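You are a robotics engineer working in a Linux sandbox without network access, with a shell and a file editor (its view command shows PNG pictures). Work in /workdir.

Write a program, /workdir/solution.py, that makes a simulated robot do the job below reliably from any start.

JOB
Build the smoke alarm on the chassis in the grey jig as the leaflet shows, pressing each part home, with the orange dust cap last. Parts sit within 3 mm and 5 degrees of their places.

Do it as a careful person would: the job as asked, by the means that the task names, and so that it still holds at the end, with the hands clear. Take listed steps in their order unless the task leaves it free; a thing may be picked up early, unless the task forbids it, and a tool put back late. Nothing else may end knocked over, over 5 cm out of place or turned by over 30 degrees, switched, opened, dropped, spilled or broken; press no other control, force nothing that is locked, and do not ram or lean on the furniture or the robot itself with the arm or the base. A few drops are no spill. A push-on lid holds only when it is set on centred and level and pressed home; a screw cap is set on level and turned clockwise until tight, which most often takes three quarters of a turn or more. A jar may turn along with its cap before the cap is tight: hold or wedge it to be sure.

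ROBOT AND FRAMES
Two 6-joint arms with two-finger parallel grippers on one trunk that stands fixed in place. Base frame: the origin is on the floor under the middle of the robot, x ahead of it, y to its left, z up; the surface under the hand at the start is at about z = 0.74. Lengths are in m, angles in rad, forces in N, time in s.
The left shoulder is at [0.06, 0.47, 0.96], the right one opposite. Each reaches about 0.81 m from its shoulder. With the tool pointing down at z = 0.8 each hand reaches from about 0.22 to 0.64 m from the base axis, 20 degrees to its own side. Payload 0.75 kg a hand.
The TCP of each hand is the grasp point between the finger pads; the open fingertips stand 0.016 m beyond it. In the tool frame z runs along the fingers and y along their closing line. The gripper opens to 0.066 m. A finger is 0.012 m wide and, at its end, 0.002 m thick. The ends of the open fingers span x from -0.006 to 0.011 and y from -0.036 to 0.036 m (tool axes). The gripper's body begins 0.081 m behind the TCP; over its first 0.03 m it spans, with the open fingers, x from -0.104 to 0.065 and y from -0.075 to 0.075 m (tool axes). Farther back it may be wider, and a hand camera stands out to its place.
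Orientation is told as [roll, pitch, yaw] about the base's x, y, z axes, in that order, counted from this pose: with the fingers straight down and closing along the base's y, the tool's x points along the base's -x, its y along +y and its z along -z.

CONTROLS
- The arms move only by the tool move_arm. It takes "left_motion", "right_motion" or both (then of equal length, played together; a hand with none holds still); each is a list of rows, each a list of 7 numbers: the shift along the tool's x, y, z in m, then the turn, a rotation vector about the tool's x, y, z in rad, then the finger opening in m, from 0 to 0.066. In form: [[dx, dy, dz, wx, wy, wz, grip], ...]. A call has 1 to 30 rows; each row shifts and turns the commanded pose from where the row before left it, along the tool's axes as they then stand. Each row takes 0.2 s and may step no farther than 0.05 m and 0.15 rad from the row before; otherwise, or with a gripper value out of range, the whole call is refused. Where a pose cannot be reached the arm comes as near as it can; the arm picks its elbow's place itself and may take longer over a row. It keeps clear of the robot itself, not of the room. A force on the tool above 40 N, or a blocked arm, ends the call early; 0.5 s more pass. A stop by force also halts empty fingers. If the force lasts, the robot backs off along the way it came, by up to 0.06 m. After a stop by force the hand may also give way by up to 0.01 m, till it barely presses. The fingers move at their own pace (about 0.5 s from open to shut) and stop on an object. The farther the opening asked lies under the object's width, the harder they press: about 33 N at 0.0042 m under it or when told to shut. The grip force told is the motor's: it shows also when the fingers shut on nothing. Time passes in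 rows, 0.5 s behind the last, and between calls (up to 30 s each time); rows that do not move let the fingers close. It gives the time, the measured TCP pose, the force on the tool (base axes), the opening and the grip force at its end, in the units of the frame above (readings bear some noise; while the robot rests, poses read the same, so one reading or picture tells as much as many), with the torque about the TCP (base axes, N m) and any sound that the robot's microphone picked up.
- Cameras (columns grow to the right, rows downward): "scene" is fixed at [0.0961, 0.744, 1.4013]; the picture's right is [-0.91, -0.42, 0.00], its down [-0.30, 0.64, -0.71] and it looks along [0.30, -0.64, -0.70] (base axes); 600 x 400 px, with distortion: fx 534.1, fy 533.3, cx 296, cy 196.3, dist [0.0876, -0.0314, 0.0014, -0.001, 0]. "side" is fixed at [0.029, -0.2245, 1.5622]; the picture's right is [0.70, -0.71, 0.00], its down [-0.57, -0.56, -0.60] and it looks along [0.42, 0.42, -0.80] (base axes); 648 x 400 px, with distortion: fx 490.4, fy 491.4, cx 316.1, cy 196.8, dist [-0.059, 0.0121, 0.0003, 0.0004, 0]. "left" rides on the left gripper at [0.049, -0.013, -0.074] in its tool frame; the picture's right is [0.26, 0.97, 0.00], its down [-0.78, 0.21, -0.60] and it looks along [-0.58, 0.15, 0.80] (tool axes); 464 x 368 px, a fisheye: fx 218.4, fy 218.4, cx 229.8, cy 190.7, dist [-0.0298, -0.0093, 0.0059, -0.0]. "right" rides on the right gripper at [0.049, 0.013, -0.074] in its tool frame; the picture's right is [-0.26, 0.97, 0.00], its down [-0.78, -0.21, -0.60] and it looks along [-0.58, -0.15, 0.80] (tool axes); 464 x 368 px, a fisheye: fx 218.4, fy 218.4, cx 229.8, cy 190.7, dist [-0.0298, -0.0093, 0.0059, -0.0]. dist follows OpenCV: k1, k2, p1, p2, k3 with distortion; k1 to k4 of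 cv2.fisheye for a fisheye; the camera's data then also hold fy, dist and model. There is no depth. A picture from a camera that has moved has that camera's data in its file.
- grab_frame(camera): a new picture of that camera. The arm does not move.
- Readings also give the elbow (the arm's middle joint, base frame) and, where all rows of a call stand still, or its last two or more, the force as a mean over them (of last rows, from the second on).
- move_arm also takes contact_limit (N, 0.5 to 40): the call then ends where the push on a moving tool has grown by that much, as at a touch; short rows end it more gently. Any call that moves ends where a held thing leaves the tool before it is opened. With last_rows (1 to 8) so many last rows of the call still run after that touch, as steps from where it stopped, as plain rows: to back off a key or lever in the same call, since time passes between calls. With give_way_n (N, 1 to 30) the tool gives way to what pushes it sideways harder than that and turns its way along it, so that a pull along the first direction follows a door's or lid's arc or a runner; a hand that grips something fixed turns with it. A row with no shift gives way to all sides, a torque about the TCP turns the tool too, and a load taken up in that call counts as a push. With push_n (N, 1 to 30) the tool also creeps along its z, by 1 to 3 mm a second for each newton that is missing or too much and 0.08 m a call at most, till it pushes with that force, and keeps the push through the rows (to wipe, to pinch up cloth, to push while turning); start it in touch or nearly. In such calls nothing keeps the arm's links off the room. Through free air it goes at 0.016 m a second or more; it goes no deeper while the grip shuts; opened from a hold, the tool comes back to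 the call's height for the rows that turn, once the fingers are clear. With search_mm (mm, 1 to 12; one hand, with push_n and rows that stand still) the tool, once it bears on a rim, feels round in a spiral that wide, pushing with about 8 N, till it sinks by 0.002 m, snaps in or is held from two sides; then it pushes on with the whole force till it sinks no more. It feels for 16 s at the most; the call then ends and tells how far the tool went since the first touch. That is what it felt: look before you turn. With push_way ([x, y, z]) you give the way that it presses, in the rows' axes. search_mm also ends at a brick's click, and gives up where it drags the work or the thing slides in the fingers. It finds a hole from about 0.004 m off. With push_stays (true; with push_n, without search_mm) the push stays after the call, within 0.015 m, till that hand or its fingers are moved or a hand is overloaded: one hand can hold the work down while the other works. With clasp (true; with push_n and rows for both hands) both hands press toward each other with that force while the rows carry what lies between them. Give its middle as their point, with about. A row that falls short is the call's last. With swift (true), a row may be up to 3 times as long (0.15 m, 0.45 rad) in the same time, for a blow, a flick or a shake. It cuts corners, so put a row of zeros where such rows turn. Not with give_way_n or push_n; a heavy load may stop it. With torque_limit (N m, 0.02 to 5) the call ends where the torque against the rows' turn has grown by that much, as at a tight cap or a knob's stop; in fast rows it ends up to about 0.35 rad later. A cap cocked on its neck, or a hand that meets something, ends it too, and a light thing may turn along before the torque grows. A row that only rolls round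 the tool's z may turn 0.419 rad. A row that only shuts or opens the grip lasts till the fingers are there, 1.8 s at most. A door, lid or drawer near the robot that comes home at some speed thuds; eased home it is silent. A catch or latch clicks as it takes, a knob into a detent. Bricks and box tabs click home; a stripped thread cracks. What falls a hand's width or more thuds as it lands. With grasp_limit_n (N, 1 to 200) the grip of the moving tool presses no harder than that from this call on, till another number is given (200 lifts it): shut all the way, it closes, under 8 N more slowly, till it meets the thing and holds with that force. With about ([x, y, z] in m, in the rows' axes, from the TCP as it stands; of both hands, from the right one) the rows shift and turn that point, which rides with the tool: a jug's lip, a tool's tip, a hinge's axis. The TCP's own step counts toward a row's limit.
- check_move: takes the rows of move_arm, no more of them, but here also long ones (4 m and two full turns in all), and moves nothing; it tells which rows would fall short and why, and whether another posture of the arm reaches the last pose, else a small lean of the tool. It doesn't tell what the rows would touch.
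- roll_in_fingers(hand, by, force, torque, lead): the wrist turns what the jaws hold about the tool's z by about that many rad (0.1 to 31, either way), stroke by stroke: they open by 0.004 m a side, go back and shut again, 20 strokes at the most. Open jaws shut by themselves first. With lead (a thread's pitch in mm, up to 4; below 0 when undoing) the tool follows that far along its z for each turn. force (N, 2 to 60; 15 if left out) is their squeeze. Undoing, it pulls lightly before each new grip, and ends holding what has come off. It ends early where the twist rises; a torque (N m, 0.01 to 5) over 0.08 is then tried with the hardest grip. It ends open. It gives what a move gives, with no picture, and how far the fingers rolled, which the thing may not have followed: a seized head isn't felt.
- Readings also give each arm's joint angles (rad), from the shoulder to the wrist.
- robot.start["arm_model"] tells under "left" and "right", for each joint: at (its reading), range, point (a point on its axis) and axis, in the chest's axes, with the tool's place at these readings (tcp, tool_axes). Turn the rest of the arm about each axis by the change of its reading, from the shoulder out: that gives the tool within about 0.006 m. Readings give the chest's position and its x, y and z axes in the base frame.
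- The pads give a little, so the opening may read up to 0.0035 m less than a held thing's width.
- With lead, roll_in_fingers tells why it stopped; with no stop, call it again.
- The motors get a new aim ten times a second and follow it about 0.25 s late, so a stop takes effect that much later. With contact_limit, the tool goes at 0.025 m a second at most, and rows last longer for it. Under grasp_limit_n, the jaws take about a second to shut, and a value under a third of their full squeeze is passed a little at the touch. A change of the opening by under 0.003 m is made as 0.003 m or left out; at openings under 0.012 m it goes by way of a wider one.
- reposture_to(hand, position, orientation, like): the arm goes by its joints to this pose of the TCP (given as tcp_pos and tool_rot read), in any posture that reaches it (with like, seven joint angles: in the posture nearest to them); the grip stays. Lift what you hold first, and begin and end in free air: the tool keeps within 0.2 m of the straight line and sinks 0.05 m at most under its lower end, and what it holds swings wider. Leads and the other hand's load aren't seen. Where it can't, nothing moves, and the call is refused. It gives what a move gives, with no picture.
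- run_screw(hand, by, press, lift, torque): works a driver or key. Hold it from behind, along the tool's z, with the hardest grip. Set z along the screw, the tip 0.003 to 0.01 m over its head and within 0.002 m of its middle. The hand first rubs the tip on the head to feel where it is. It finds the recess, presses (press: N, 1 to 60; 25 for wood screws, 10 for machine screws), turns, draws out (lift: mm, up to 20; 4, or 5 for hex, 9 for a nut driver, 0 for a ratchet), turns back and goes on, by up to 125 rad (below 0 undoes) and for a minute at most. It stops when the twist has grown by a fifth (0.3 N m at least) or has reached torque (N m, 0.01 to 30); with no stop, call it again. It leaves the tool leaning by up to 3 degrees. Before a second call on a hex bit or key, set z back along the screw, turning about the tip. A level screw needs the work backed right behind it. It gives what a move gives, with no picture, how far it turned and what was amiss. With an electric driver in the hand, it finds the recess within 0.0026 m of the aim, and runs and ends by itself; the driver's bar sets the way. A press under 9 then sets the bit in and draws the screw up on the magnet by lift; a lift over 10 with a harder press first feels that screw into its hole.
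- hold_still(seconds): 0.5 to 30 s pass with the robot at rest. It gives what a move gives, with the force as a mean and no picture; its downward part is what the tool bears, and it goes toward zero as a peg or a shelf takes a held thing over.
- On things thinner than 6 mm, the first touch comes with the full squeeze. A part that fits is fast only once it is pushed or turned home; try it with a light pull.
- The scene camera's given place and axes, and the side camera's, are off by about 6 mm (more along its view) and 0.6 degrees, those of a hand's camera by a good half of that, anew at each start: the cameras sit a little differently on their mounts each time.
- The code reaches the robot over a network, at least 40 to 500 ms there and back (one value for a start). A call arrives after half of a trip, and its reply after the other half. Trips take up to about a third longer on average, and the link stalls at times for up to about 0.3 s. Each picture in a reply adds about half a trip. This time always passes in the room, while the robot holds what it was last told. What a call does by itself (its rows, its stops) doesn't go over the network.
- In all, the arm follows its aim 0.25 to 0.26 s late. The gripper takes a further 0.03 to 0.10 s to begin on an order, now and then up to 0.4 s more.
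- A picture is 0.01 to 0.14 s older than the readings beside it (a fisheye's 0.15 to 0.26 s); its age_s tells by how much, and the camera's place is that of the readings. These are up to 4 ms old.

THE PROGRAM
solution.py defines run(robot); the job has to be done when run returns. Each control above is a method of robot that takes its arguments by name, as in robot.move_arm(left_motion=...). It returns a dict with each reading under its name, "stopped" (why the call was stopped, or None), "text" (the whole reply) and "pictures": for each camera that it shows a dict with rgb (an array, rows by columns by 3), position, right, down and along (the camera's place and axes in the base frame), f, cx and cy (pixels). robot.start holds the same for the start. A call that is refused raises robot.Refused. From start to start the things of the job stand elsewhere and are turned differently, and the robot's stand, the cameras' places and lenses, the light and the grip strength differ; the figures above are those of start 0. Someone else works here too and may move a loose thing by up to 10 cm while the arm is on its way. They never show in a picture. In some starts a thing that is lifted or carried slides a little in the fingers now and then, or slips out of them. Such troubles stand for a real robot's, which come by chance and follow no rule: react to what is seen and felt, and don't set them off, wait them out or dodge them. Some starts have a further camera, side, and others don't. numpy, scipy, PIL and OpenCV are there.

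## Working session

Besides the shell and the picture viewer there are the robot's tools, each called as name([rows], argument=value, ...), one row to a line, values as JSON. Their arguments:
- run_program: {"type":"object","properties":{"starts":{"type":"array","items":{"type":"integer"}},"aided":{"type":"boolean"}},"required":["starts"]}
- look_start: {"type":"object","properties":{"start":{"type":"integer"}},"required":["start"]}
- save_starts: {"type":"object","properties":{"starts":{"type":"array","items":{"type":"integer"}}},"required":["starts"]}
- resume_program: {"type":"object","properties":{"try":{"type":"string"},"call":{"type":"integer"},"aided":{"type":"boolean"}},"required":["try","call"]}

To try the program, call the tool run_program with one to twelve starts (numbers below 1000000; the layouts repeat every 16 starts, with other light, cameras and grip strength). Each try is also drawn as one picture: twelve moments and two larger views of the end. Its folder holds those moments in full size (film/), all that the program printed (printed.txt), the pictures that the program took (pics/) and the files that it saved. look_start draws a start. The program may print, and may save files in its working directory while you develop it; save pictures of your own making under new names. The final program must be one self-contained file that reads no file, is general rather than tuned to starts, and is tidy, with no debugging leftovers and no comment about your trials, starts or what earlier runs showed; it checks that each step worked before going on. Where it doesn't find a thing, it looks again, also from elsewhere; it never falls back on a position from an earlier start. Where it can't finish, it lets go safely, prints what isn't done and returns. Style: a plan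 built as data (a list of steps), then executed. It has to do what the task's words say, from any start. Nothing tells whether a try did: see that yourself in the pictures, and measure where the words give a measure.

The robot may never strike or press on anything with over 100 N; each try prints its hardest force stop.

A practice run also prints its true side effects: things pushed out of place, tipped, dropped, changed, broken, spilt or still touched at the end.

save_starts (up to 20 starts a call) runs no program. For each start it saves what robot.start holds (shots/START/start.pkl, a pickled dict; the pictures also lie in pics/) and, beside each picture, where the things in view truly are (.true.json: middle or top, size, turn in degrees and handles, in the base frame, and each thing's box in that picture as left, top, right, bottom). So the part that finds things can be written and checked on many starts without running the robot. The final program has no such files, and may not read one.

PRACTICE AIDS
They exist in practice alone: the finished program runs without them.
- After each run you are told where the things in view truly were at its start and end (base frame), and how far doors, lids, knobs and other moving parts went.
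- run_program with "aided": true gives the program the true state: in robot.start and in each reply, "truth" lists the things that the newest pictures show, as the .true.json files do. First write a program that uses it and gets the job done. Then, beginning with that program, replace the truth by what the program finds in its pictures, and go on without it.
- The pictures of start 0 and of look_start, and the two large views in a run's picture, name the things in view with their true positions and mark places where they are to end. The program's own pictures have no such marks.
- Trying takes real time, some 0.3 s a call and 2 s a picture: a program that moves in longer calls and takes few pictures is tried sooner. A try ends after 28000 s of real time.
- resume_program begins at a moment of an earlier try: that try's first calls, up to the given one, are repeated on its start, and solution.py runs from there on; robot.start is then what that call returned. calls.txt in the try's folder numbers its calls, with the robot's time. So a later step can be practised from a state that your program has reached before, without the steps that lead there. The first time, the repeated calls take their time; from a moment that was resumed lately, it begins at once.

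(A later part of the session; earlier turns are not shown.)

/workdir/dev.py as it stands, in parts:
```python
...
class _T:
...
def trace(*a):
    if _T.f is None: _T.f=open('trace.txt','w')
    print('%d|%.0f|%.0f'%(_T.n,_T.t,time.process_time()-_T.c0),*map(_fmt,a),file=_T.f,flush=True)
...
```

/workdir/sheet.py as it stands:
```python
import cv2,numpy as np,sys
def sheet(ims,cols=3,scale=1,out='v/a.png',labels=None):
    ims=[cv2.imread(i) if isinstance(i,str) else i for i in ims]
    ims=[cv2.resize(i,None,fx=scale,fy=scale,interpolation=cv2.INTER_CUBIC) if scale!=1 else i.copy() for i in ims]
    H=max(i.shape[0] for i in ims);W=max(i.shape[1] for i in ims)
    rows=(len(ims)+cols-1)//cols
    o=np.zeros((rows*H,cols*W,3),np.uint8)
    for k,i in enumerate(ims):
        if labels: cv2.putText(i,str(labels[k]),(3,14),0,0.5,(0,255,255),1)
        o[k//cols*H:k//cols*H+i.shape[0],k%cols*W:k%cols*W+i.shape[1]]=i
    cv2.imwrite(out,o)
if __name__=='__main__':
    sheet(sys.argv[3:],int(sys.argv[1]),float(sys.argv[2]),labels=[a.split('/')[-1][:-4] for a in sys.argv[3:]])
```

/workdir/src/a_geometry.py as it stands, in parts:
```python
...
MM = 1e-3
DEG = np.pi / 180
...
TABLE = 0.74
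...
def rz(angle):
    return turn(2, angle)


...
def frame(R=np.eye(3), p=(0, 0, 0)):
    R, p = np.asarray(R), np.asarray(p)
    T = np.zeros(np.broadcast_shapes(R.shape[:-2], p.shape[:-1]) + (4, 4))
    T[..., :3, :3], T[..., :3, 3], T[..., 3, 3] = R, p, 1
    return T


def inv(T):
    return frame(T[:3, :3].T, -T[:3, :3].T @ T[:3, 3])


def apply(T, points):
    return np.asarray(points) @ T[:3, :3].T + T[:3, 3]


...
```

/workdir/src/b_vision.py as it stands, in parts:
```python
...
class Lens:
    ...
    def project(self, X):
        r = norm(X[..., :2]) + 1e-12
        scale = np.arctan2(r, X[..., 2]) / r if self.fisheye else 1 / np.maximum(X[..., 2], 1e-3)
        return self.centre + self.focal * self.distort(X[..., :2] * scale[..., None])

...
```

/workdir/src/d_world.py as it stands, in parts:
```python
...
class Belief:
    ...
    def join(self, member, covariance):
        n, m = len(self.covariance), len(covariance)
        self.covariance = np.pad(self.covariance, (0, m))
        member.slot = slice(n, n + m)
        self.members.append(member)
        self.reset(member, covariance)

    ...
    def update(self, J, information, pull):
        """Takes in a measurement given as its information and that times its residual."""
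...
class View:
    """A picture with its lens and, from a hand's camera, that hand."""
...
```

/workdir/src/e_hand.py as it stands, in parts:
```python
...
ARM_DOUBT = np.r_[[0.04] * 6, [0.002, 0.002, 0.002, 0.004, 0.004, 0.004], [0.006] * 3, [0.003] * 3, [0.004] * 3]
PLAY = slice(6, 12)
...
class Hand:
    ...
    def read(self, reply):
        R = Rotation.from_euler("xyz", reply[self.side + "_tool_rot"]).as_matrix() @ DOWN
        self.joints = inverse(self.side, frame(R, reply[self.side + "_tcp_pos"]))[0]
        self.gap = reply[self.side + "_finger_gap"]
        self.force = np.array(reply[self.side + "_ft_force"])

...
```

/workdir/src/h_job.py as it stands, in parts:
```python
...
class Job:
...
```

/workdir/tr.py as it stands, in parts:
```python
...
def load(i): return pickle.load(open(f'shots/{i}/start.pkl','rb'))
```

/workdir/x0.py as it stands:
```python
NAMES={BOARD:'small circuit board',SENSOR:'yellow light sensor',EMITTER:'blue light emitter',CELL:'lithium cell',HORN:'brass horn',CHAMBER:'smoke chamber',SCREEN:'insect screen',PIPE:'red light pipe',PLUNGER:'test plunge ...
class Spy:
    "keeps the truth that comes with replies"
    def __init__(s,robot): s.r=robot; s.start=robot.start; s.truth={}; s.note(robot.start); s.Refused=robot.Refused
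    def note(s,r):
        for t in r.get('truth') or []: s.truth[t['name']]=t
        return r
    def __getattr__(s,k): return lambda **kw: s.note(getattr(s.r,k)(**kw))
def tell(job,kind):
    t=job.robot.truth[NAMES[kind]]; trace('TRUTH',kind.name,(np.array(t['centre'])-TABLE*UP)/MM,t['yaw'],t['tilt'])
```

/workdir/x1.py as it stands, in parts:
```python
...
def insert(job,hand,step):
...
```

run_program(starts=[16,17,18,19,20,21,24,25], aided=true)

```text
start 16: the program ran to its end; ended at 152 s after 65 calls; force stops 0; side effects: none; picture: runs/012_start16/film.png
truly, at the start (base frame, m): insect screen middle [0.487, -0.067, 0.755], turned -20.0 degrees; test plunger middle [0.561, 0.25, 0.756], turned -94.0 degrees; red light pipe middle [0.418, -0.073, 0.761], turned 90.0 degrees; small circuit board middle [0.339, 0.327, 0.761], turned -125.0 degrees; blue light emitter middle [0.64, 0.128, 0.744], turned -4.0 degrees; yellow light sensor middle [0.617, 0.016, 0.744], turned -122.0 degrees; lithium cell middle [0.413, 0.134, 0.748], turned 162.0 degrees; brass horn middle [0.352, 0.065, 0.747], turned 142.0 degrees; smoke chamber middle [0.319, 0.134, 0.753], turned -5.0 degrees; alarm cover middle [0.559, 0.332, 0.764], turned -91.0 degrees; orange dust cap middle [0.451, 0.286, 0.75], turned -119.0 degrees; pink board rest middle [0.316, 0.306, 0.747], turned -94.0 degrees; pink parts holder middle [0.448, -0.042, 0.747], turned -90.0 degrees; red tape gun middle [0.474, 0.512, 0.769], turned 5.0 degrees; alarm chassis middle [0.52, 0.14, 0.758], turned -90.0 degrees; alarm leaflet middle [0.771, 0.139, 0.873], turned -89.0 degrees
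truly, at the end (base frame, m): insect screen middle [0.487, -0.067, 0.755], turned -20.0 degrees; test plunger middle [0.561, 0.25, 0.756], turned -94.0 degrees; red light pipe middle [0.418, -0.073, 0.761], turned 90.0 degrees; small circuit board middle [0.339, 0.327, 0.761], turned -125.0 degrees; blue light emitter middle [0.64, 0.128, 0.744], turned -4.0 degrees; yellow light sensor middle [0.617, 0.016, 0.744], turned -122.0 degrees; lithium cell middle [0.413, 0.134, 0.748], turned 162.0 degrees; brass horn middle [0.352, 0.065, 0.747], turned 142.0 degrees; smoke chamber middle [0.319, 0.134, 0.753], turned -5.0 degrees; alarm cover middle [0.559, 0.332, 0.764], turned -91.0 degrees; orange dust cap middle [0.451, 0.286, 0.75], turned -119.0 degrees; pink board rest middle [0.316, 0.306, 0.747], turned -94.0 degrees; red tape gun middle [0.474, 0.512, 0.769], turned 5.0 degrees; main circuit board middle [0.465, -0.415, 0.769], turned -90.0 degrees; alarm chassis middle [0.52, 0.14, 0.758], turned -90.0 degrees; standby battery middle [0.575, -0.37, 0.771], turned -88.0 degrees
truly, parts that move: brown shipping carton right bottom flap turns from 90 (shut) to 0 (open) degrees: -0 at the start, -0 to -0 on the way, -0 at the end

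start 17: the program ran to its end; ended at 131 s after 67 calls; force stops 0; side effects: none; picture: runs/012_start17/film.png
truly, at the start (base frame, m): insect screen middle [0.451, -0.083, 0.755], turned -74.0 degrees; test plunger middle [0.358, 0.116, 0.756], turned 150.0 degrees; red light pipe middle [0.363, -0.104, 0.761], turned 93.0 degrees; small circuit board middle [0.349, -0.043, 0.762], turned -154.0 degrees; blue light emitter middle [0.274, -0.004, 0.746], turned -14.0 degrees; yellow light sensor middle [0.414, -0.142, 0.744], turned -172.0 degrees; lithium cell middle [0.572, -0.053, 0.748], turned 172.0 degrees; brass horn middle [0.353, 0.148, 0.747], turned -163.0 degrees; smoke chamber middle [0.473, -0.013, 0.759], turned -103.0 degrees; alarm cover middle [0.501, 0.235, 0.764], turned -118.0 degrees; orange dust cap middle [0.349, 0.227, 0.75], turned 94.0 degrees; pink parts holder middle [0.392, -0.072, 0.747], turned -87.0 degrees; pink board rest middle [0.275, 0.22, 0.747], turned -90.0 degrees; alarm chassis middle [0.47, 0.09, 0.758], turned -90.0 degrees; standby battery middle [0.525, -0.42, 0.771], turned -88.0 degrees; main circuit board middle [0.415, -0.465, 0.769], turned -90.0 degrees
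truly, at the end (base frame, m): insect screen middle [0.451, -0.083, 0.755], turned -74.0 degrees; test plunger middle [0.358, 0.116, 0.756], turned 150.0 degrees; red light pipe middle [0.363, -0.104, 0.761], turned 93.0 degrees; small circuit board middle [0.349, -0.043, 0.762], turned -154.0 degrees; blue light emitter middle [0.274, -0.004, 0.746], turned -14.0 degrees; yellow light sensor middle [0.414, -0.142, 0.744], turned -172.0 degrees; lithium cell middle [0.572, -0.053, 0.748], turned 172.0 degrees; brass horn middle [0.353, 0.148, 0.747], turned -163.0 degrees; smoke chamber middle [0.473, -0.013, 0.759], turned -103.0 degrees; alarm cover middle [0.501, 0.235, 0.764], turned -118.0 degrees; orange dust cap middle [0.349, 0.227, 0.75], turned 94.0 degrees; alarm leaflet middle [0.707, 0.173, 0.873], turned -93.0 degrees; main circuit board middle [0.415, -0.465, 0.769], turned -90.0 degrees; dark board rest middle [0.415, -0.465, 0.747], turned -90.0 degrees; standby battery middle [0.525, -0.42, 0.771], turned -88.0 degrees; alarm chassis middle [0.47, 0.09, 0.758], turned -90.0 degrees
truly, parts that move: brown shipping carton right bottom flap turns from 90 (shut) to 0 (open) degrees: -0 at the start, -0 to -0 on the way, -0 at the end

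start 18: the program ran to its end; ended at 131 s after 62 calls; force stops 0; side effects: none; picture: runs/012_start18/film.png
truly, at the start (base frame, m): insect screen middle [0.321, -0.105, 0.755], turned -165.0 degrees; test plunger middle [0.6, -0.211, 0.756], turned -39.0 degrees; red light pipe middle [0.351, -0.184, 0.761], turned 87.0 degrees; small circuit board middle [0.348, 0.013, 0.747], turned 161.0 degrees; blue light emitter middle [0.403, -0.221, 0.749], turned -12.0 degrees; yellow light sensor middle [0.601, 0.069, 0.744], turned -77.0 degrees; lithium cell middle [0.585, -0.072, 0.748], turned -30.0 degrees; brass horn middle [0.595, -0.145, 0.747], turned -63.0 degrees; smoke chamber middle [0.272, -0.161, 0.759], turned 160.0 degrees; alarm cover middle [0.454, 0.165, 0.764], turned -171.0 degrees; orange dust cap middle [0.345, 0.149, 0.75], turned 109.0 degrees; pink parts holder middle [0.382, -0.154, 0.747], turned -93.0 degrees; pink board rest middle [0.275, 0.12, 0.747], turned -90.0 degrees; alarm chassis middle [0.47, -0.01, 0.758], turned -90.0 degrees; standby battery middle [0.525, -0.52, 0.771], turned -88.0 degrees
truly, at the end (base frame, m): insect screen middle [0.321, -0.105, 0.755], turned -165.0 degrees; test plunger middle [0.6, -0.211, 0.756], turned -39.0 degrees; red light pipe middle [0.351, -0.184, 0.761], turned 87.0 degrees; small circuit board middle [0.348, 0.013, 0.747], turned 161.0 degrees; blue light emitter middle [0.403, -0.221, 0.749], turned -12.0 degrees; yellow light sensor middle [0.601, 0.069, 0.744], turned -77.0 degrees; lithium cell middle [0.585, -0.072, 0.748], turned -30.0 degrees; brass horn middle [0.595, -0.145, 0.747], turned -63.0 degrees; smoke chamber middle [0.272, -0.161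, 0.759], turned 160.0 degrees; alarm cover middle [0.454, 0.165, 0.764], turned -171.0 degrees; orange dust cap middle [0.345, 0.149, 0.75], turned 109.0 degrees; pink board rest middle [0.275, 0.12, 0.747], turned -90.0 degrees; alarm chassis middle [0.47, -0.01, 0.758], turned -90.0 degrees; red tape gun middle [0.424, 0.362, 0.769], turned 5.0 degrees; pink parts holder middle [0.382, -0.154, 0.747], turned -93.0 degrees; brown shipping carton right bottom flap middle [0.288, 0.59, 0.745], turned to -0.0 degrees (shut 90.0, open 0.0)
truly, parts that move: brown shipping carton right bottom flap turns from 90 (shut) to 0 (open) degrees: -0 at the start, -0 to -0 on the way, -0 at the end; brown shipping carton right wall turns from 90 (shut) to 0 (open) degrees: 2 at the start, 2 to 2 on the way, 2 at the end; brown shipping carton back bottom flap turns from 90 (shut) to 0 (open) degrees: 0 at the start, 0 to 0 on the way, 0 at the end; brown shipping carton right top flap turns from 90 (shut) to 0 (open) degrees: -0 at the start, -0 to -0 on the way, -0 at the end

start 19: the program ran to its end; ended at 133 s after 64 calls; force stops 0; side effects: none; picture: runs/012_start19/film.png
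truly, at the start (base frame, m): insect screen middle [0.377, -0.003, 0.755], turned 108.0 degrees; test plunger middle [0.616, -0.084, 0.756], turned 58.0 degrees; red light pipe middle [0.41, -0.046, 0.761], turned 90.0 degrees; small circuit board middle [0.596, 0.382, 0.747], turned -22.0 degrees; blue light emitter middle [0.3, -0.07, 0.744], turned -42.0 degrees; yellow light sensor middle [0.5, 0.001, 0.75], turned 12.0 degrees; lithium cell middle [0.374, -0.092, 0.751], turned 136.0 degrees; brass horn middle [0.635, 0.151, 0.747], turned -180.0 degrees; smoke chamber middle [0.445, -0.041, 0.759], turned 83.0 degrees; alarm cover middle [0.464, 0.299, 0.764], turned 81.0 degrees; orange dust cap middle [0.326, 0.162, 0.75], turned -92.0 degrees; pink parts holder middle [0.44, -0.015, 0.747], turned -90.0 degrees; pink board rest middle [0.325, 0.27, 0.747], turned -90.0 degrees; alarm chassis middle [0.52, 0.14, 0.758], turned -90.0 degrees; main circuit board middle [0.465, -0.415, 0.769], turned -90.0 degrees; standby battery middle [0.575, -0.37, 0.771], turned -88.0 degrees
truly, at the end (base frame, m): insect screen middle [0.377, -0.003, 0.755], turned 108.0 degrees; test plunger middle [0.616, -0.084, 0.756], turned 58.0 degrees; red light pipe middle [0.41, -0.046, 0.761], turned 90.0 degrees; small circuit board middle [0.596, 0.382, 0.747], turned -22.0 degrees; blue light emitter middle [0.3, -0.07, 0.744], turned -42.0 degrees; yellow light sensor middle [0.5, 0.001, 0.75], turned 12.0 degrees; lithium cell middle [0.374, -0.092, 0.751], turned 136.0 degrees; brass horn middle [0.635, 0.151, 0.747], turned -180.0 degrees; smoke chamber middle [0.445, -0.041, 0.759], turned 83.0 degrees; alarm cover middle [0.464, 0.299, 0.764], turned 81.0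 degrees; orange dust cap middle [0.326, 0.162, 0.75], turned -92.0 degrees; pink board rest middle [0.325, 0.27, 0.747], turned -90.0 degrees; alarm chassis middle [0.52, 0.14, 0.758], turned -90.0 degrees; main circuit board middle [0.465, -0.415, 0.769], turned -90.0 degrees; dark board rest middle [0.465, -0.415, 0.747], turned -90.0 degrees; red tape gun middle [0.474, 0.512, 0.769], turned 5.0 degrees
truly, parts that move: brown shipping carton right bottom flap turns from 90 (shut) to 0 (open) degrees: -0 at the start, -0 to -0 on the way, -0 at the end

start 20: the program ran to its end; ended at 124 s after 62 calls; force stops 0; side effects: none; picture: runs/012_start20/film.png
truly, at the start (base frame, m): insect screen middle [0.611, -0.17, 0.749], turned -157.0 degrees; test plunger middle [0.395, 0.201, 0.756], turned -142.0 degrees; red light pipe middle [0.41, -0.246, 0.761], turned 90.0 degrees; small circuit board middle [0.343, 0.007, 0.755], turned -76.0 degrees; blue light emitter middle [0.309, -0.1, 0.744], turned 30.0 degrees; yellow light sensor middle [0.409, -0.127, 0.744], turned 142.0 degrees; lithium cell middle [0.543, -0.232, 0.754], turned -13.0 degrees; brass horn middle [0.553, 0.058, 0.747], turned 96.0 degrees; smoke chamber middle [0.604, 0.15, 0.753], turned 23.0 degrees; alarm cover middle [0.505, 0.164, 0.764], turned -89.0 degrees; orange dust cap middle [0.442, 0.051, 0.75], turned 82.0 degrees; pink parts holder middle [0.44, -0.215, 0.747], turned -90.0 degrees; pink board rest middle [0.329, 0.068, 0.747], turned -86.0 degrees; alarm chassis middle [0.52, -0.06, 0.758], turned -90.0 degrees; main circuit board middle [0.465, -0.615, 0.769], turned -90.0 degrees; standby battery middle [0.575, -0.57, 0.771],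 turned -88.0 degrees
truly, at the end (base frame, m): insect screen middle [0.611, -0.17, 0.749], turned -157.0 degrees; test plunger middle [0.395, 0.201, 0.756], turned -142.0 degrees; red light pipe middle [0.41, -0.246, 0.761], turned 90.0 degrees; small circuit board middle [0.343, 0.007, 0.755], turned -76.0 degrees; blue light emitter middle [0.309, -0.1, 0.744], turned 30.0 degrees; yellow light sensor middle [0.409, -0.127, 0.744], turned 142.0 degrees; lithium cell middle [0.543, -0.232, 0.754], turned -13.0 degrees; brass horn middle [0.553, 0.058, 0.747], turned 96.0 degrees; smoke chamber middle [0.604, 0.15, 0.753], turned 23.0 degrees; alarm cover middle [0.505, 0.164, 0.764], turned -89.0 degrees; orange dust cap middle [0.442, 0.051, 0.75], turned 82.0 degrees; pink board rest middle [0.329, 0.068, 0.747], turned -86.0 degrees; alarm chassis middle [0.52, -0.06, 0.758], turned -90.0 degrees; red tape gun middle [0.474, 0.312, 0.769], turned 5.0 degrees; pink parts holder middle [0.44, -0.215, 0.747], turned -90.0 degrees; main circuit board middle [0.465, -0.615, 0.769], turned -90.0 degrees
truly, parts that move: brown shipping carton right bottom flap turns from 90 (shut) to 0 (open) degrees: -0 at the start, -0 to -0 on the way, -0 at the end; brown shipping carton back bottom flap turns from 90 (shut) to 0 (open) degrees: 0 at the start, 0 to 0 on the way, 0 at the end; brown shipping carton right wall turns from 90 (shut) to 0 (open) degrees: 2 at the start, 2 to 2 on the way, 2 at the end; brown shipping carton back wall turns from 90 (shut) to 0 (open) degrees: 178 at the start, 178 to 178 on the way, 178 at the end; brown shipping carton back top flap turns from 90 (shut) to 0 (open) degrees: 0 at the start, 0 to 0 on the way, 0 at the end; brown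 shipping carton right top flap turns from 90 (shut) to 0 (open) degrees: -0 at the start, -0 to -0 on the way, -0 at the end

start 21: the program ran to its end; ended at 135 s after 67 calls; force stops 0; side effects: none; picture: runs/012_start21/film.png
truly, at the start (base frame, m): insect screen middle [0.444, -0.149, 0.749], turned -123.0 degrees; test plunger middle [0.391, -0.067, 0.762], turned -104.0 degrees; red light pipe middle [0.36, -0.096, 0.761], turned 90.0 degrees; small circuit board middle [0.282, 0.258, 0.761], turned -109.0 degrees; blue light emitter middle [0.561, 0.027, 0.744], turned 20.0 degrees; yellow light sensor middle [0.374, 0.186, 0.744], turned 36.0 degrees; lithium cell middle [0.35, 0.061, 0.748], turned -17.0 degrees; brass horn middle [0.326, -0.008, 0.753], turned 7.0 degrees; smoke chamber middle [0.277, -0.109, 0.759], turned -5.0 degrees; alarm cover middle [0.475, 0.271, 0.764], turned 28.0 degrees; orange dust cap middle [0.288, 0.119, 0.75], turned 2.0 degrees; pink parts holder middle [0.39, -0.065, 0.747], turned -90.0 degrees; pink board rest middle [0.282, 0.257, 0.747], turned -109.0 degrees; alarm chassis middle [0.47, 0.09, 0.758], turned -90.0 degrees; main circuit board middle [0.415, -0.465, 0.769], turned -90.0 degrees; standby battery middle [0.525, -0.42, 0.771], turned -88.0 degrees
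truly, at the end (base frame, m): insect screen middle [0.444, -0.149, 0.749], turned -123.0 degrees; test plunger middle [0.391, -0.067, 0.762], turned -104.0 degrees; red light pipe middle [0.36, -0.096, 0.761], turned 90.0 degrees; small circuit board middle [0.282, 0.258, 0.761], turned -109.0 degrees; blue light emitter middle [0.561, 0.027, 0.744], turned 20.0 degrees; yellow light sensor middle [0.374, 0.186, 0.744], turned 36.0 degrees; lithium cell middle [0.35, 0.061, 0.748], turned -17.0 degrees; brass horn middle [0.326, -0.008, 0.753], turned 7.0 degrees; smoke chamber middle [0.277, -0.109, 0.759], turned -5.0 degrees; alarm cover middle [0.475, 0.271, 0.764], turned 28.0 degrees; orange dust cap middle [0.288, 0.119, 0.75], turned 2.0 degrees; alarm leaflet middle [0.721, 0.213, 0.873], turned -83.0 degrees; main circuit board middle [0.415, -0.465, 0.769], turned -90.0 degrees; dark board rest middle [0.415, -0.465, 0.747], turned -90.0 degrees; standby battery middle [0.525, -0.42, 0.771], turned -88.0 degrees; alarm chassis middle [0.47, 0.09, 0.758], turned -90.0 degrees
truly, parts that move: brown shipping carton right bottom flap turns from 90 (shut) to 0 (open) degrees: -0 at the start, -0 to -0 on the way, -0 at the end; brown shipping carton right wall turns from 90 (shut) to 0 (open) degrees: 2 at the start, 2 to 2 on the way, 2 at the end

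start 24: the program ran to its end; ended at 142 s after 62 calls; force stops 0; side effects: none; picture: runs/012_start24/film.png
truly, at the start (base frame, m): insect screen middle [0.632, -0.163, 0.749], turned 74.0 degrees; test plunger middle [0.397, -0.093, 0.756], turned -58.0 degrees; red light pipe middle [0.422, -0.23, 0.761], turned 84.0 degrees; small circuit board middle [0.307, -0.042, 0.747], turned -97.0 degrees; blue light emitter middle [0.387, -0.035, 0.744], turned 148.0 degrees; yellow light sensor middle [0.299, -0.206, 0.744], turned 99.0 degrees; lithium cell middle [0.38, -0.313, 0.748], turned 89.0 degrees; brass horn middle [0.326, -0.136, 0.748], turned 85.0 degrees; smoke chamber middle [0.414, 0.022, 0.753], turned 180.0 degrees; alarm cover middle [0.577, 0.119, 0.764], turned 178.0 degrees; orange dust cap middle [0.395, 0.096, 0.75], turned -74.0 degrees; pink parts holder middle [0.455, -0.202, 0.747], turned -96.0 degrees; pink board rest middle [0.325, 0.07, 0.747], turned -90.0 degrees; alarm chassis middle [0.52, -0.06, 0.758], turned -90.0 degrees; red tape gun middle [0.474, 0.312, 0.769], turned 5.0 degrees; main circuit board middle [0.465, -0.615, 0.769], turned -90.0 degrees
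truly, at the end (base frame, m): insect screen middle [0.632, -0.163, 0.749], turned 74.0 degrees; test plunger middle [0.397, -0.093, 0.756], turned -58.0 degrees; red light pipe middle [0.422, -0.23, 0.761], turned 84.0 degrees; small circuit board middle [0.307, -0.042, 0.747], turned -97.0 degrees; blue light emitter middle [0.387, -0.035, 0.744], turned 148.0 degrees; yellow light sensor middle [0.299, -0.206, 0.744], turned 99.0 degrees; lithium cell middle [0.38, -0.313, 0.748], turned 89.0 degrees; brass horn middle [0.326, -0.136, 0.748], turned 85.0 degrees; smoke chamber middle [0.414, 0.022, 0.753], turned 180.0 degrees; alarm cover middle [0.577, 0.119, 0.764], turned 178.0 degrees; orange dust cap middle [0.395, 0.096, 0.75], turned -74.0 degrees; pink board rest middle [0.325, 0.07, 0.747], turned -90.0 degrees; alarm chassis middle [0.52, -0.06, 0.758], turned -90.0 degrees; red tape gun middle [0.474, 0.312, 0.769], turned 5.0 degrees; brown shipping carton back bottom flap middle [0.334, 0.575, 0.752], turned to 0.0 degrees (shut 90.0, open 0.0); pink parts holder middle [0.455, -0.202, 0.747], turned -96.0 degrees
truly, parts that move: brown shipping carton right bottom flap turns from 90 (shut) to 0 (open) degrees: -0 at the start, -0 to -0 on the way, -0 at the end; brown shipping carton back bottom flap turns from 90 (shut) to 0 (open) degrees: 0 at the start, 0 to 0 on the way, 0 at the end; brown shipping carton right wall turns from 90 (shut) to 0 (open) degrees: 2 at the start, 2 to 2 on the way, 2 at the end; brown shipping carton back wall turns from 90 (shut) to 0 (open) degrees: 178 at the start, 178 to 178 on the way, 178 at the end; brown shipping carton back top flap turns from 90 (shut) to 0 (open) degrees: 0 at the start, 0 to 0 on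 the way, 0 at the end; brown shipping carton right top flap turns from 90 (shut) to 0 (open) degrees: -0 at the start, -0 to -0 on the way, -0 at the end

start 25: the program ran to its end; ended at 129 s after 61 calls; force stops 0; side effects: none; picture: runs/012_start25/film.png
truly, at the start (base frame, m): insect screen middle [0.358, -0.296, 0.752], turned 130.0 degrees; test plunger middle [0.426, 0.066, 0.756], turned -115.0 degrees; red light pipe middle [0.41, -0.246, 0.761], turned 90.0 degrees; small circuit board middle [0.346, -0.025, 0.747], turned 162.0 degrees; blue light emitter middle [0.372, -0.126, 0.744], turned 142.0 degrees; yellow light sensor middle [0.429, -0.307, 0.744], turned -55.0 degrees; lithium cell middle [0.685, -0.217, 0.748], turned 77.0 degrees; brass horn middle [0.329, -0.19, 0.753], turned 12.0 degrees; smoke chamber middle [0.288, -0.134, 0.753], turned 174.0 degrees; alarm cover middle [0.522, 0.134, 0.764], turned 64.0 degrees; orange dust cap middle [0.338, 0.19, 0.75], turned -178.0 degrees; pink board rest middle [0.325, 0.07, 0.747], turned -90.0 degrees; pink parts holder middle [0.44, -0.215, 0.747], turned -90.0 degrees; standby battery middle [0.575, -0.57, 0.771], turned -88.0 degrees; main circuit board middle [0.465, -0.615, 0.769], turned -90.0 degrees; dark board rest middle [0.465, -0.615, 0.747], turned -90.0 degrees
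truly, at the end (base frame, m): insect screen middle [0.358, -0.296, 0.752], turned 130.0 degrees; test plunger middle [0.426, 0.066, 0.756], turned -115.0 degrees; red light pipe middle [0.41, -0.246, 0.761], turned 90.0 degrees; small circuit board middle [0.346, -0.025, 0.747], turned 162.0 degrees; blue light emitter middle [0.372, -0.126, 0.744], turned 142.0 degrees; yellow light sensor middle [0.429, -0.307, 0.744], turned -55.0 degrees; lithium cell middle [0.685, -0.217, 0.748], turned 77.0 degrees; brass horn middle [0.329, -0.19, 0.753], turned 12.0 degrees; smoke chamber middle [0.288, -0.134, 0.753], turned 174.0 degrees; alarm cover middle [0.522, 0.134, 0.764], turned 64.0 degrees; orange dust cap middle [0.338, 0.19, 0.75], turned -178.0 degrees; pink board rest middle [0.325, 0.07, 0.747], turned -90.0 degrees; alarm chassis middle [0.52, -0.06, 0.758], turned -90.0 degrees; brown shipping carton right bottom flap middle [0.338, 0.54, 0.745], turned to -0.0 degrees (shut 90.0, open 0.0); red tape gun middle [0.474, 0.312, 0.769], turned 5.0 degrees; brown shipping carton back bottom flap middle [0.334, 0.575, 0.752], turned to 0.0 degrees (shut 90.0, open 0.0)
truly, parts that move: brown shipping carton right bottom flap turns from 90 (shut) to 0 (open) degrees: -0 at the start, -0 to -0 on the way, -0 at the end; brown shipping carton back bottom flap turns from 90 (shut) to 0 (open) degrees: 0 at the start, 0 to 0 on the way, 0 at the end; brown shipping carton right wall turns from 90 (shut) to 0 (open) degrees: 2 at the start, 2 to 2 on the way, 2 at the end; brown shipping carton back wall turns from 90 (shut) to 0 (open) degrees: 178 at the start, 178 to 178 on the way, 178 at the end; brown shipping carton right top flap turns from 90 (shut)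 to 0 (open) degrees: -0 at the start, -0 to -0 on the way, -0 at the end; brown shipping carton back top flap turns from 90 (shut) to 0 (open) degrees: 0 at the start, 0 to 0 on the way, 0 at the end
```

```bash
cd /workdir && python - <<'E'
import pickle,cv2,numpy as np
from sheet import sheet
D=pickle.load(open('runs/012_start25/survey.pkl','rb'))
sheet([v['rgb'][:,:,::-1] for v in D['views']]+[D['scene']['rgb'][:368,:464,::-1]],3,1)
D=pickle.load(open('runs/012_start16/survey.pkl','rb')); print(len(D['extra']))
E2=pickle.load(open('runs/012_start17/survey.pkl','rb')); print(len(E2['extra']))
sheet([v['rgb'][::-1,::-1,::-1] for v in D['extra'][5:]+E2['extra'][5:]],3,1,'v/b.png')
E
```

```text
5
7
```

View /workdir/v/a.png

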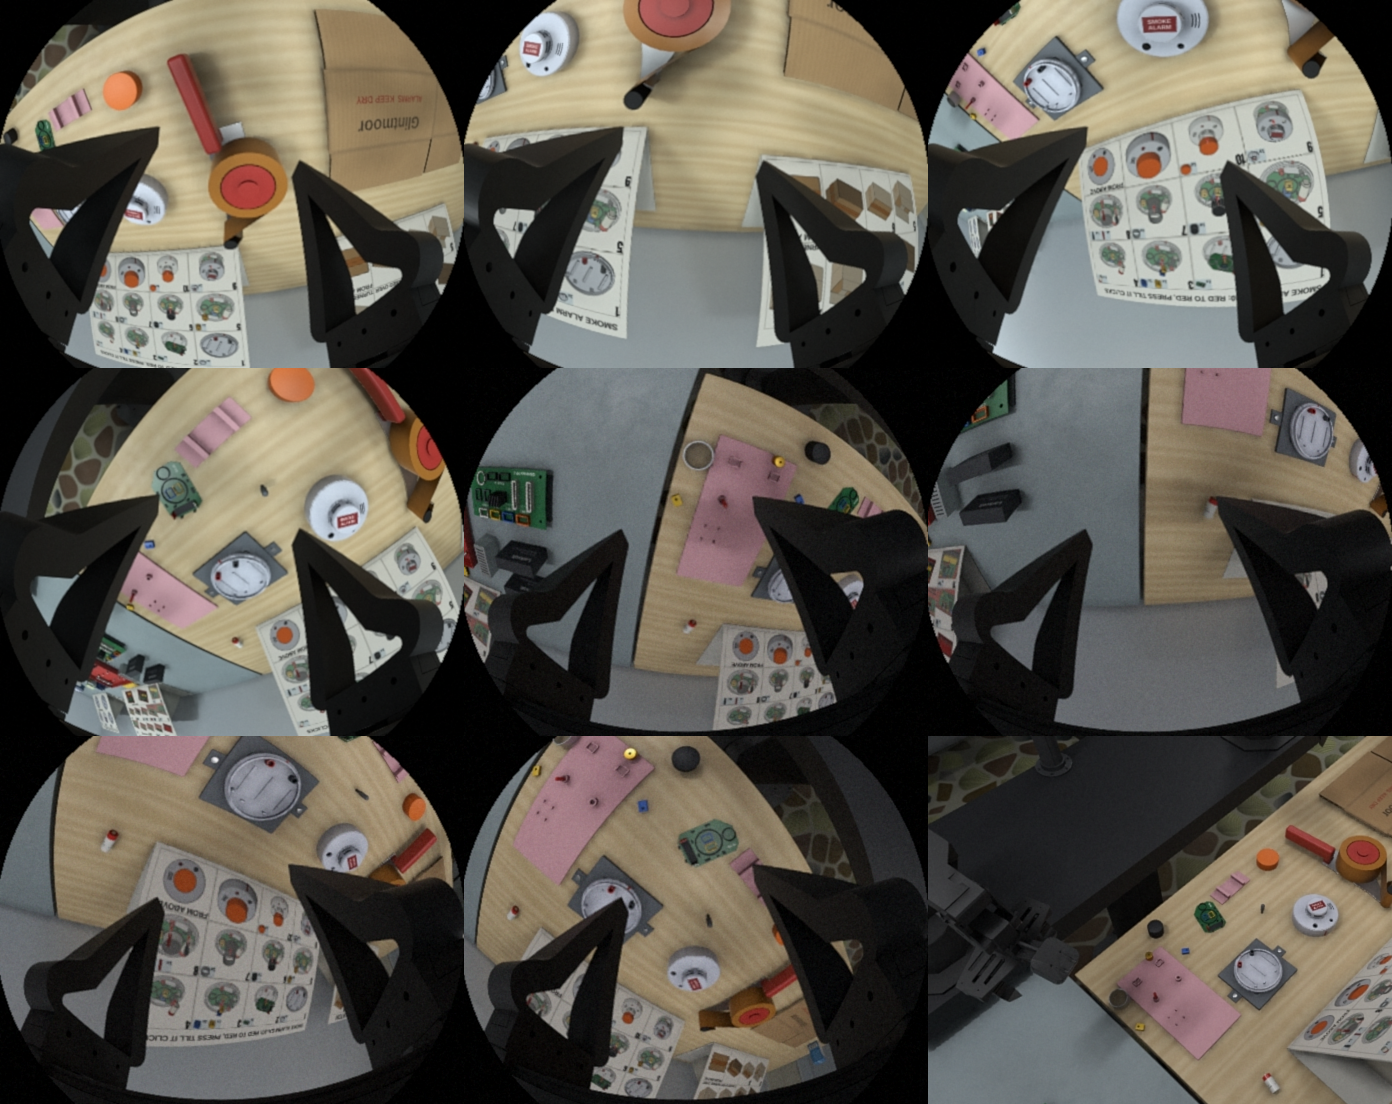

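View /workdir/v/b.png

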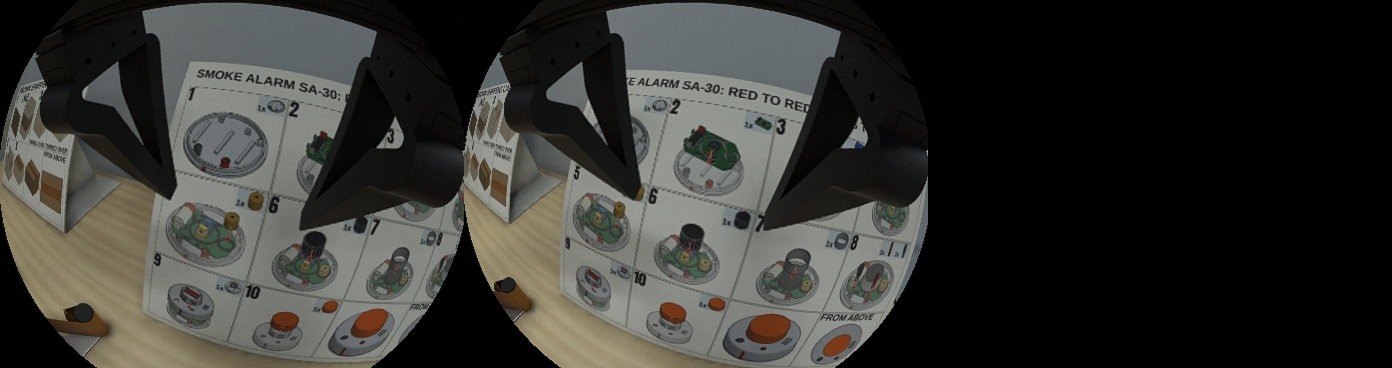

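```bash
cd /workdir && cat > sv.py <<'E'
"offline survey loader"
import sys,pickle,importlib,os
os.makedirs('/tmp/svw',exist_ok=True)
import subprocess
def module():
    import glob,types
    src='\n'.join(''.join(l for l in open(f) if not(l.startswith('from ') and l.rstrip().endswith('# dev'))) for f in sorted(glob.glob('/workdir/src/?_*.py')))+'\n'+open('/workdir/dev.py').read()+'\n'+open('/workdir/x0.py').read()
    open('/tmp/svw/sol.py','w').write(src); sys.path.insert(0,'/tmp/svw'); import sol; sol._T.save=False; sol._T.f=open('/tmp/svw/trace.txt','w'); return sol
S=module(); globals().update({k:v for k,v in vars(S).items() if not k.startswith('__')})
class Rob:
    def __init__(s,st): s.start=st
def load(path,calibrated=True):
    D=pickle.load(open(f'/workdir/runs/{path}/survey.pkl','rb')); job=Job(Rob(D['start'])); H={h.side:h for h in job.hands}
    for k,(e,m,f) in D['hands'].items():
        H[k].errors=e.copy()*calibrated; H[k].errors[PLAY]=0; H[k].mount=m; H[k].fingers.pose=f
        if calibrated:
            n=len(ARM_DOUBT); i=0 if k=='left' else n+6
            job.belief.covariance[H[k].slot,H[k].slot]=D['cov'][i:i+n,i:i+n]
    def view(p):
        v=View(dict(D['start']['pictures'][p['side']],rgb=p['rgb']),H[p['side']]); v.joints,v.gap,v.stated,v.n=p['joints'],p['gap'],p['stated'],0; return v
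    return job,[view(p) for p in D['views']],[view(p) for p in D['extra']],D
ALL=sorted(d for d in os.listdir('/workdir/runs') if os.path.exists(f'/workdir/runs/{d}/survey.pkl'))
E
cat > t14.py <<'E'
from sv import *
from sheet import sheet
ims=[]
for path in ('012_start16','012_start21','012_start25'):
    job,views,ex,D=load(path)
    for name,vs,(w,h),z in (('pink parts holder',ex[:2],(70,125),.006),('pink board rest',ex[3:4],(70,125),.014)):
        t=D['truth'][name]; T=frame(rz(t['yaw']*DEG),(*(t['centre'][:2]+D['base'][:2,3]-D['truth']['alarm chassis']['centre'][:2]),TABLE+z))
        g=np.stack(np.meshgrid(np.arange(-w,w,.5),np.arange(h,-h,-.5),0),-1)[:,:,0]*MM
        for v in vs:
            uv=v.lens.project(apply(inv(v.camera)@T,g)).astype(np.float32)
            im=cv2.convertScaleAbs(cv2.remap(v.rgb,uv[...,0],uv[...,1],cv2.INTER_CUBIC)[:,:,::-1],alpha=1.3)
            for x in range(-60,61,20):
                for y in range(-120,121,20): cv2.circle(im,(2*(x+w),2*(h-y)),1,(0,255,0),-1)
            ims.append(im)
sheet(ims,5,1)
E
python t14.py
```

```text
(no output)
```

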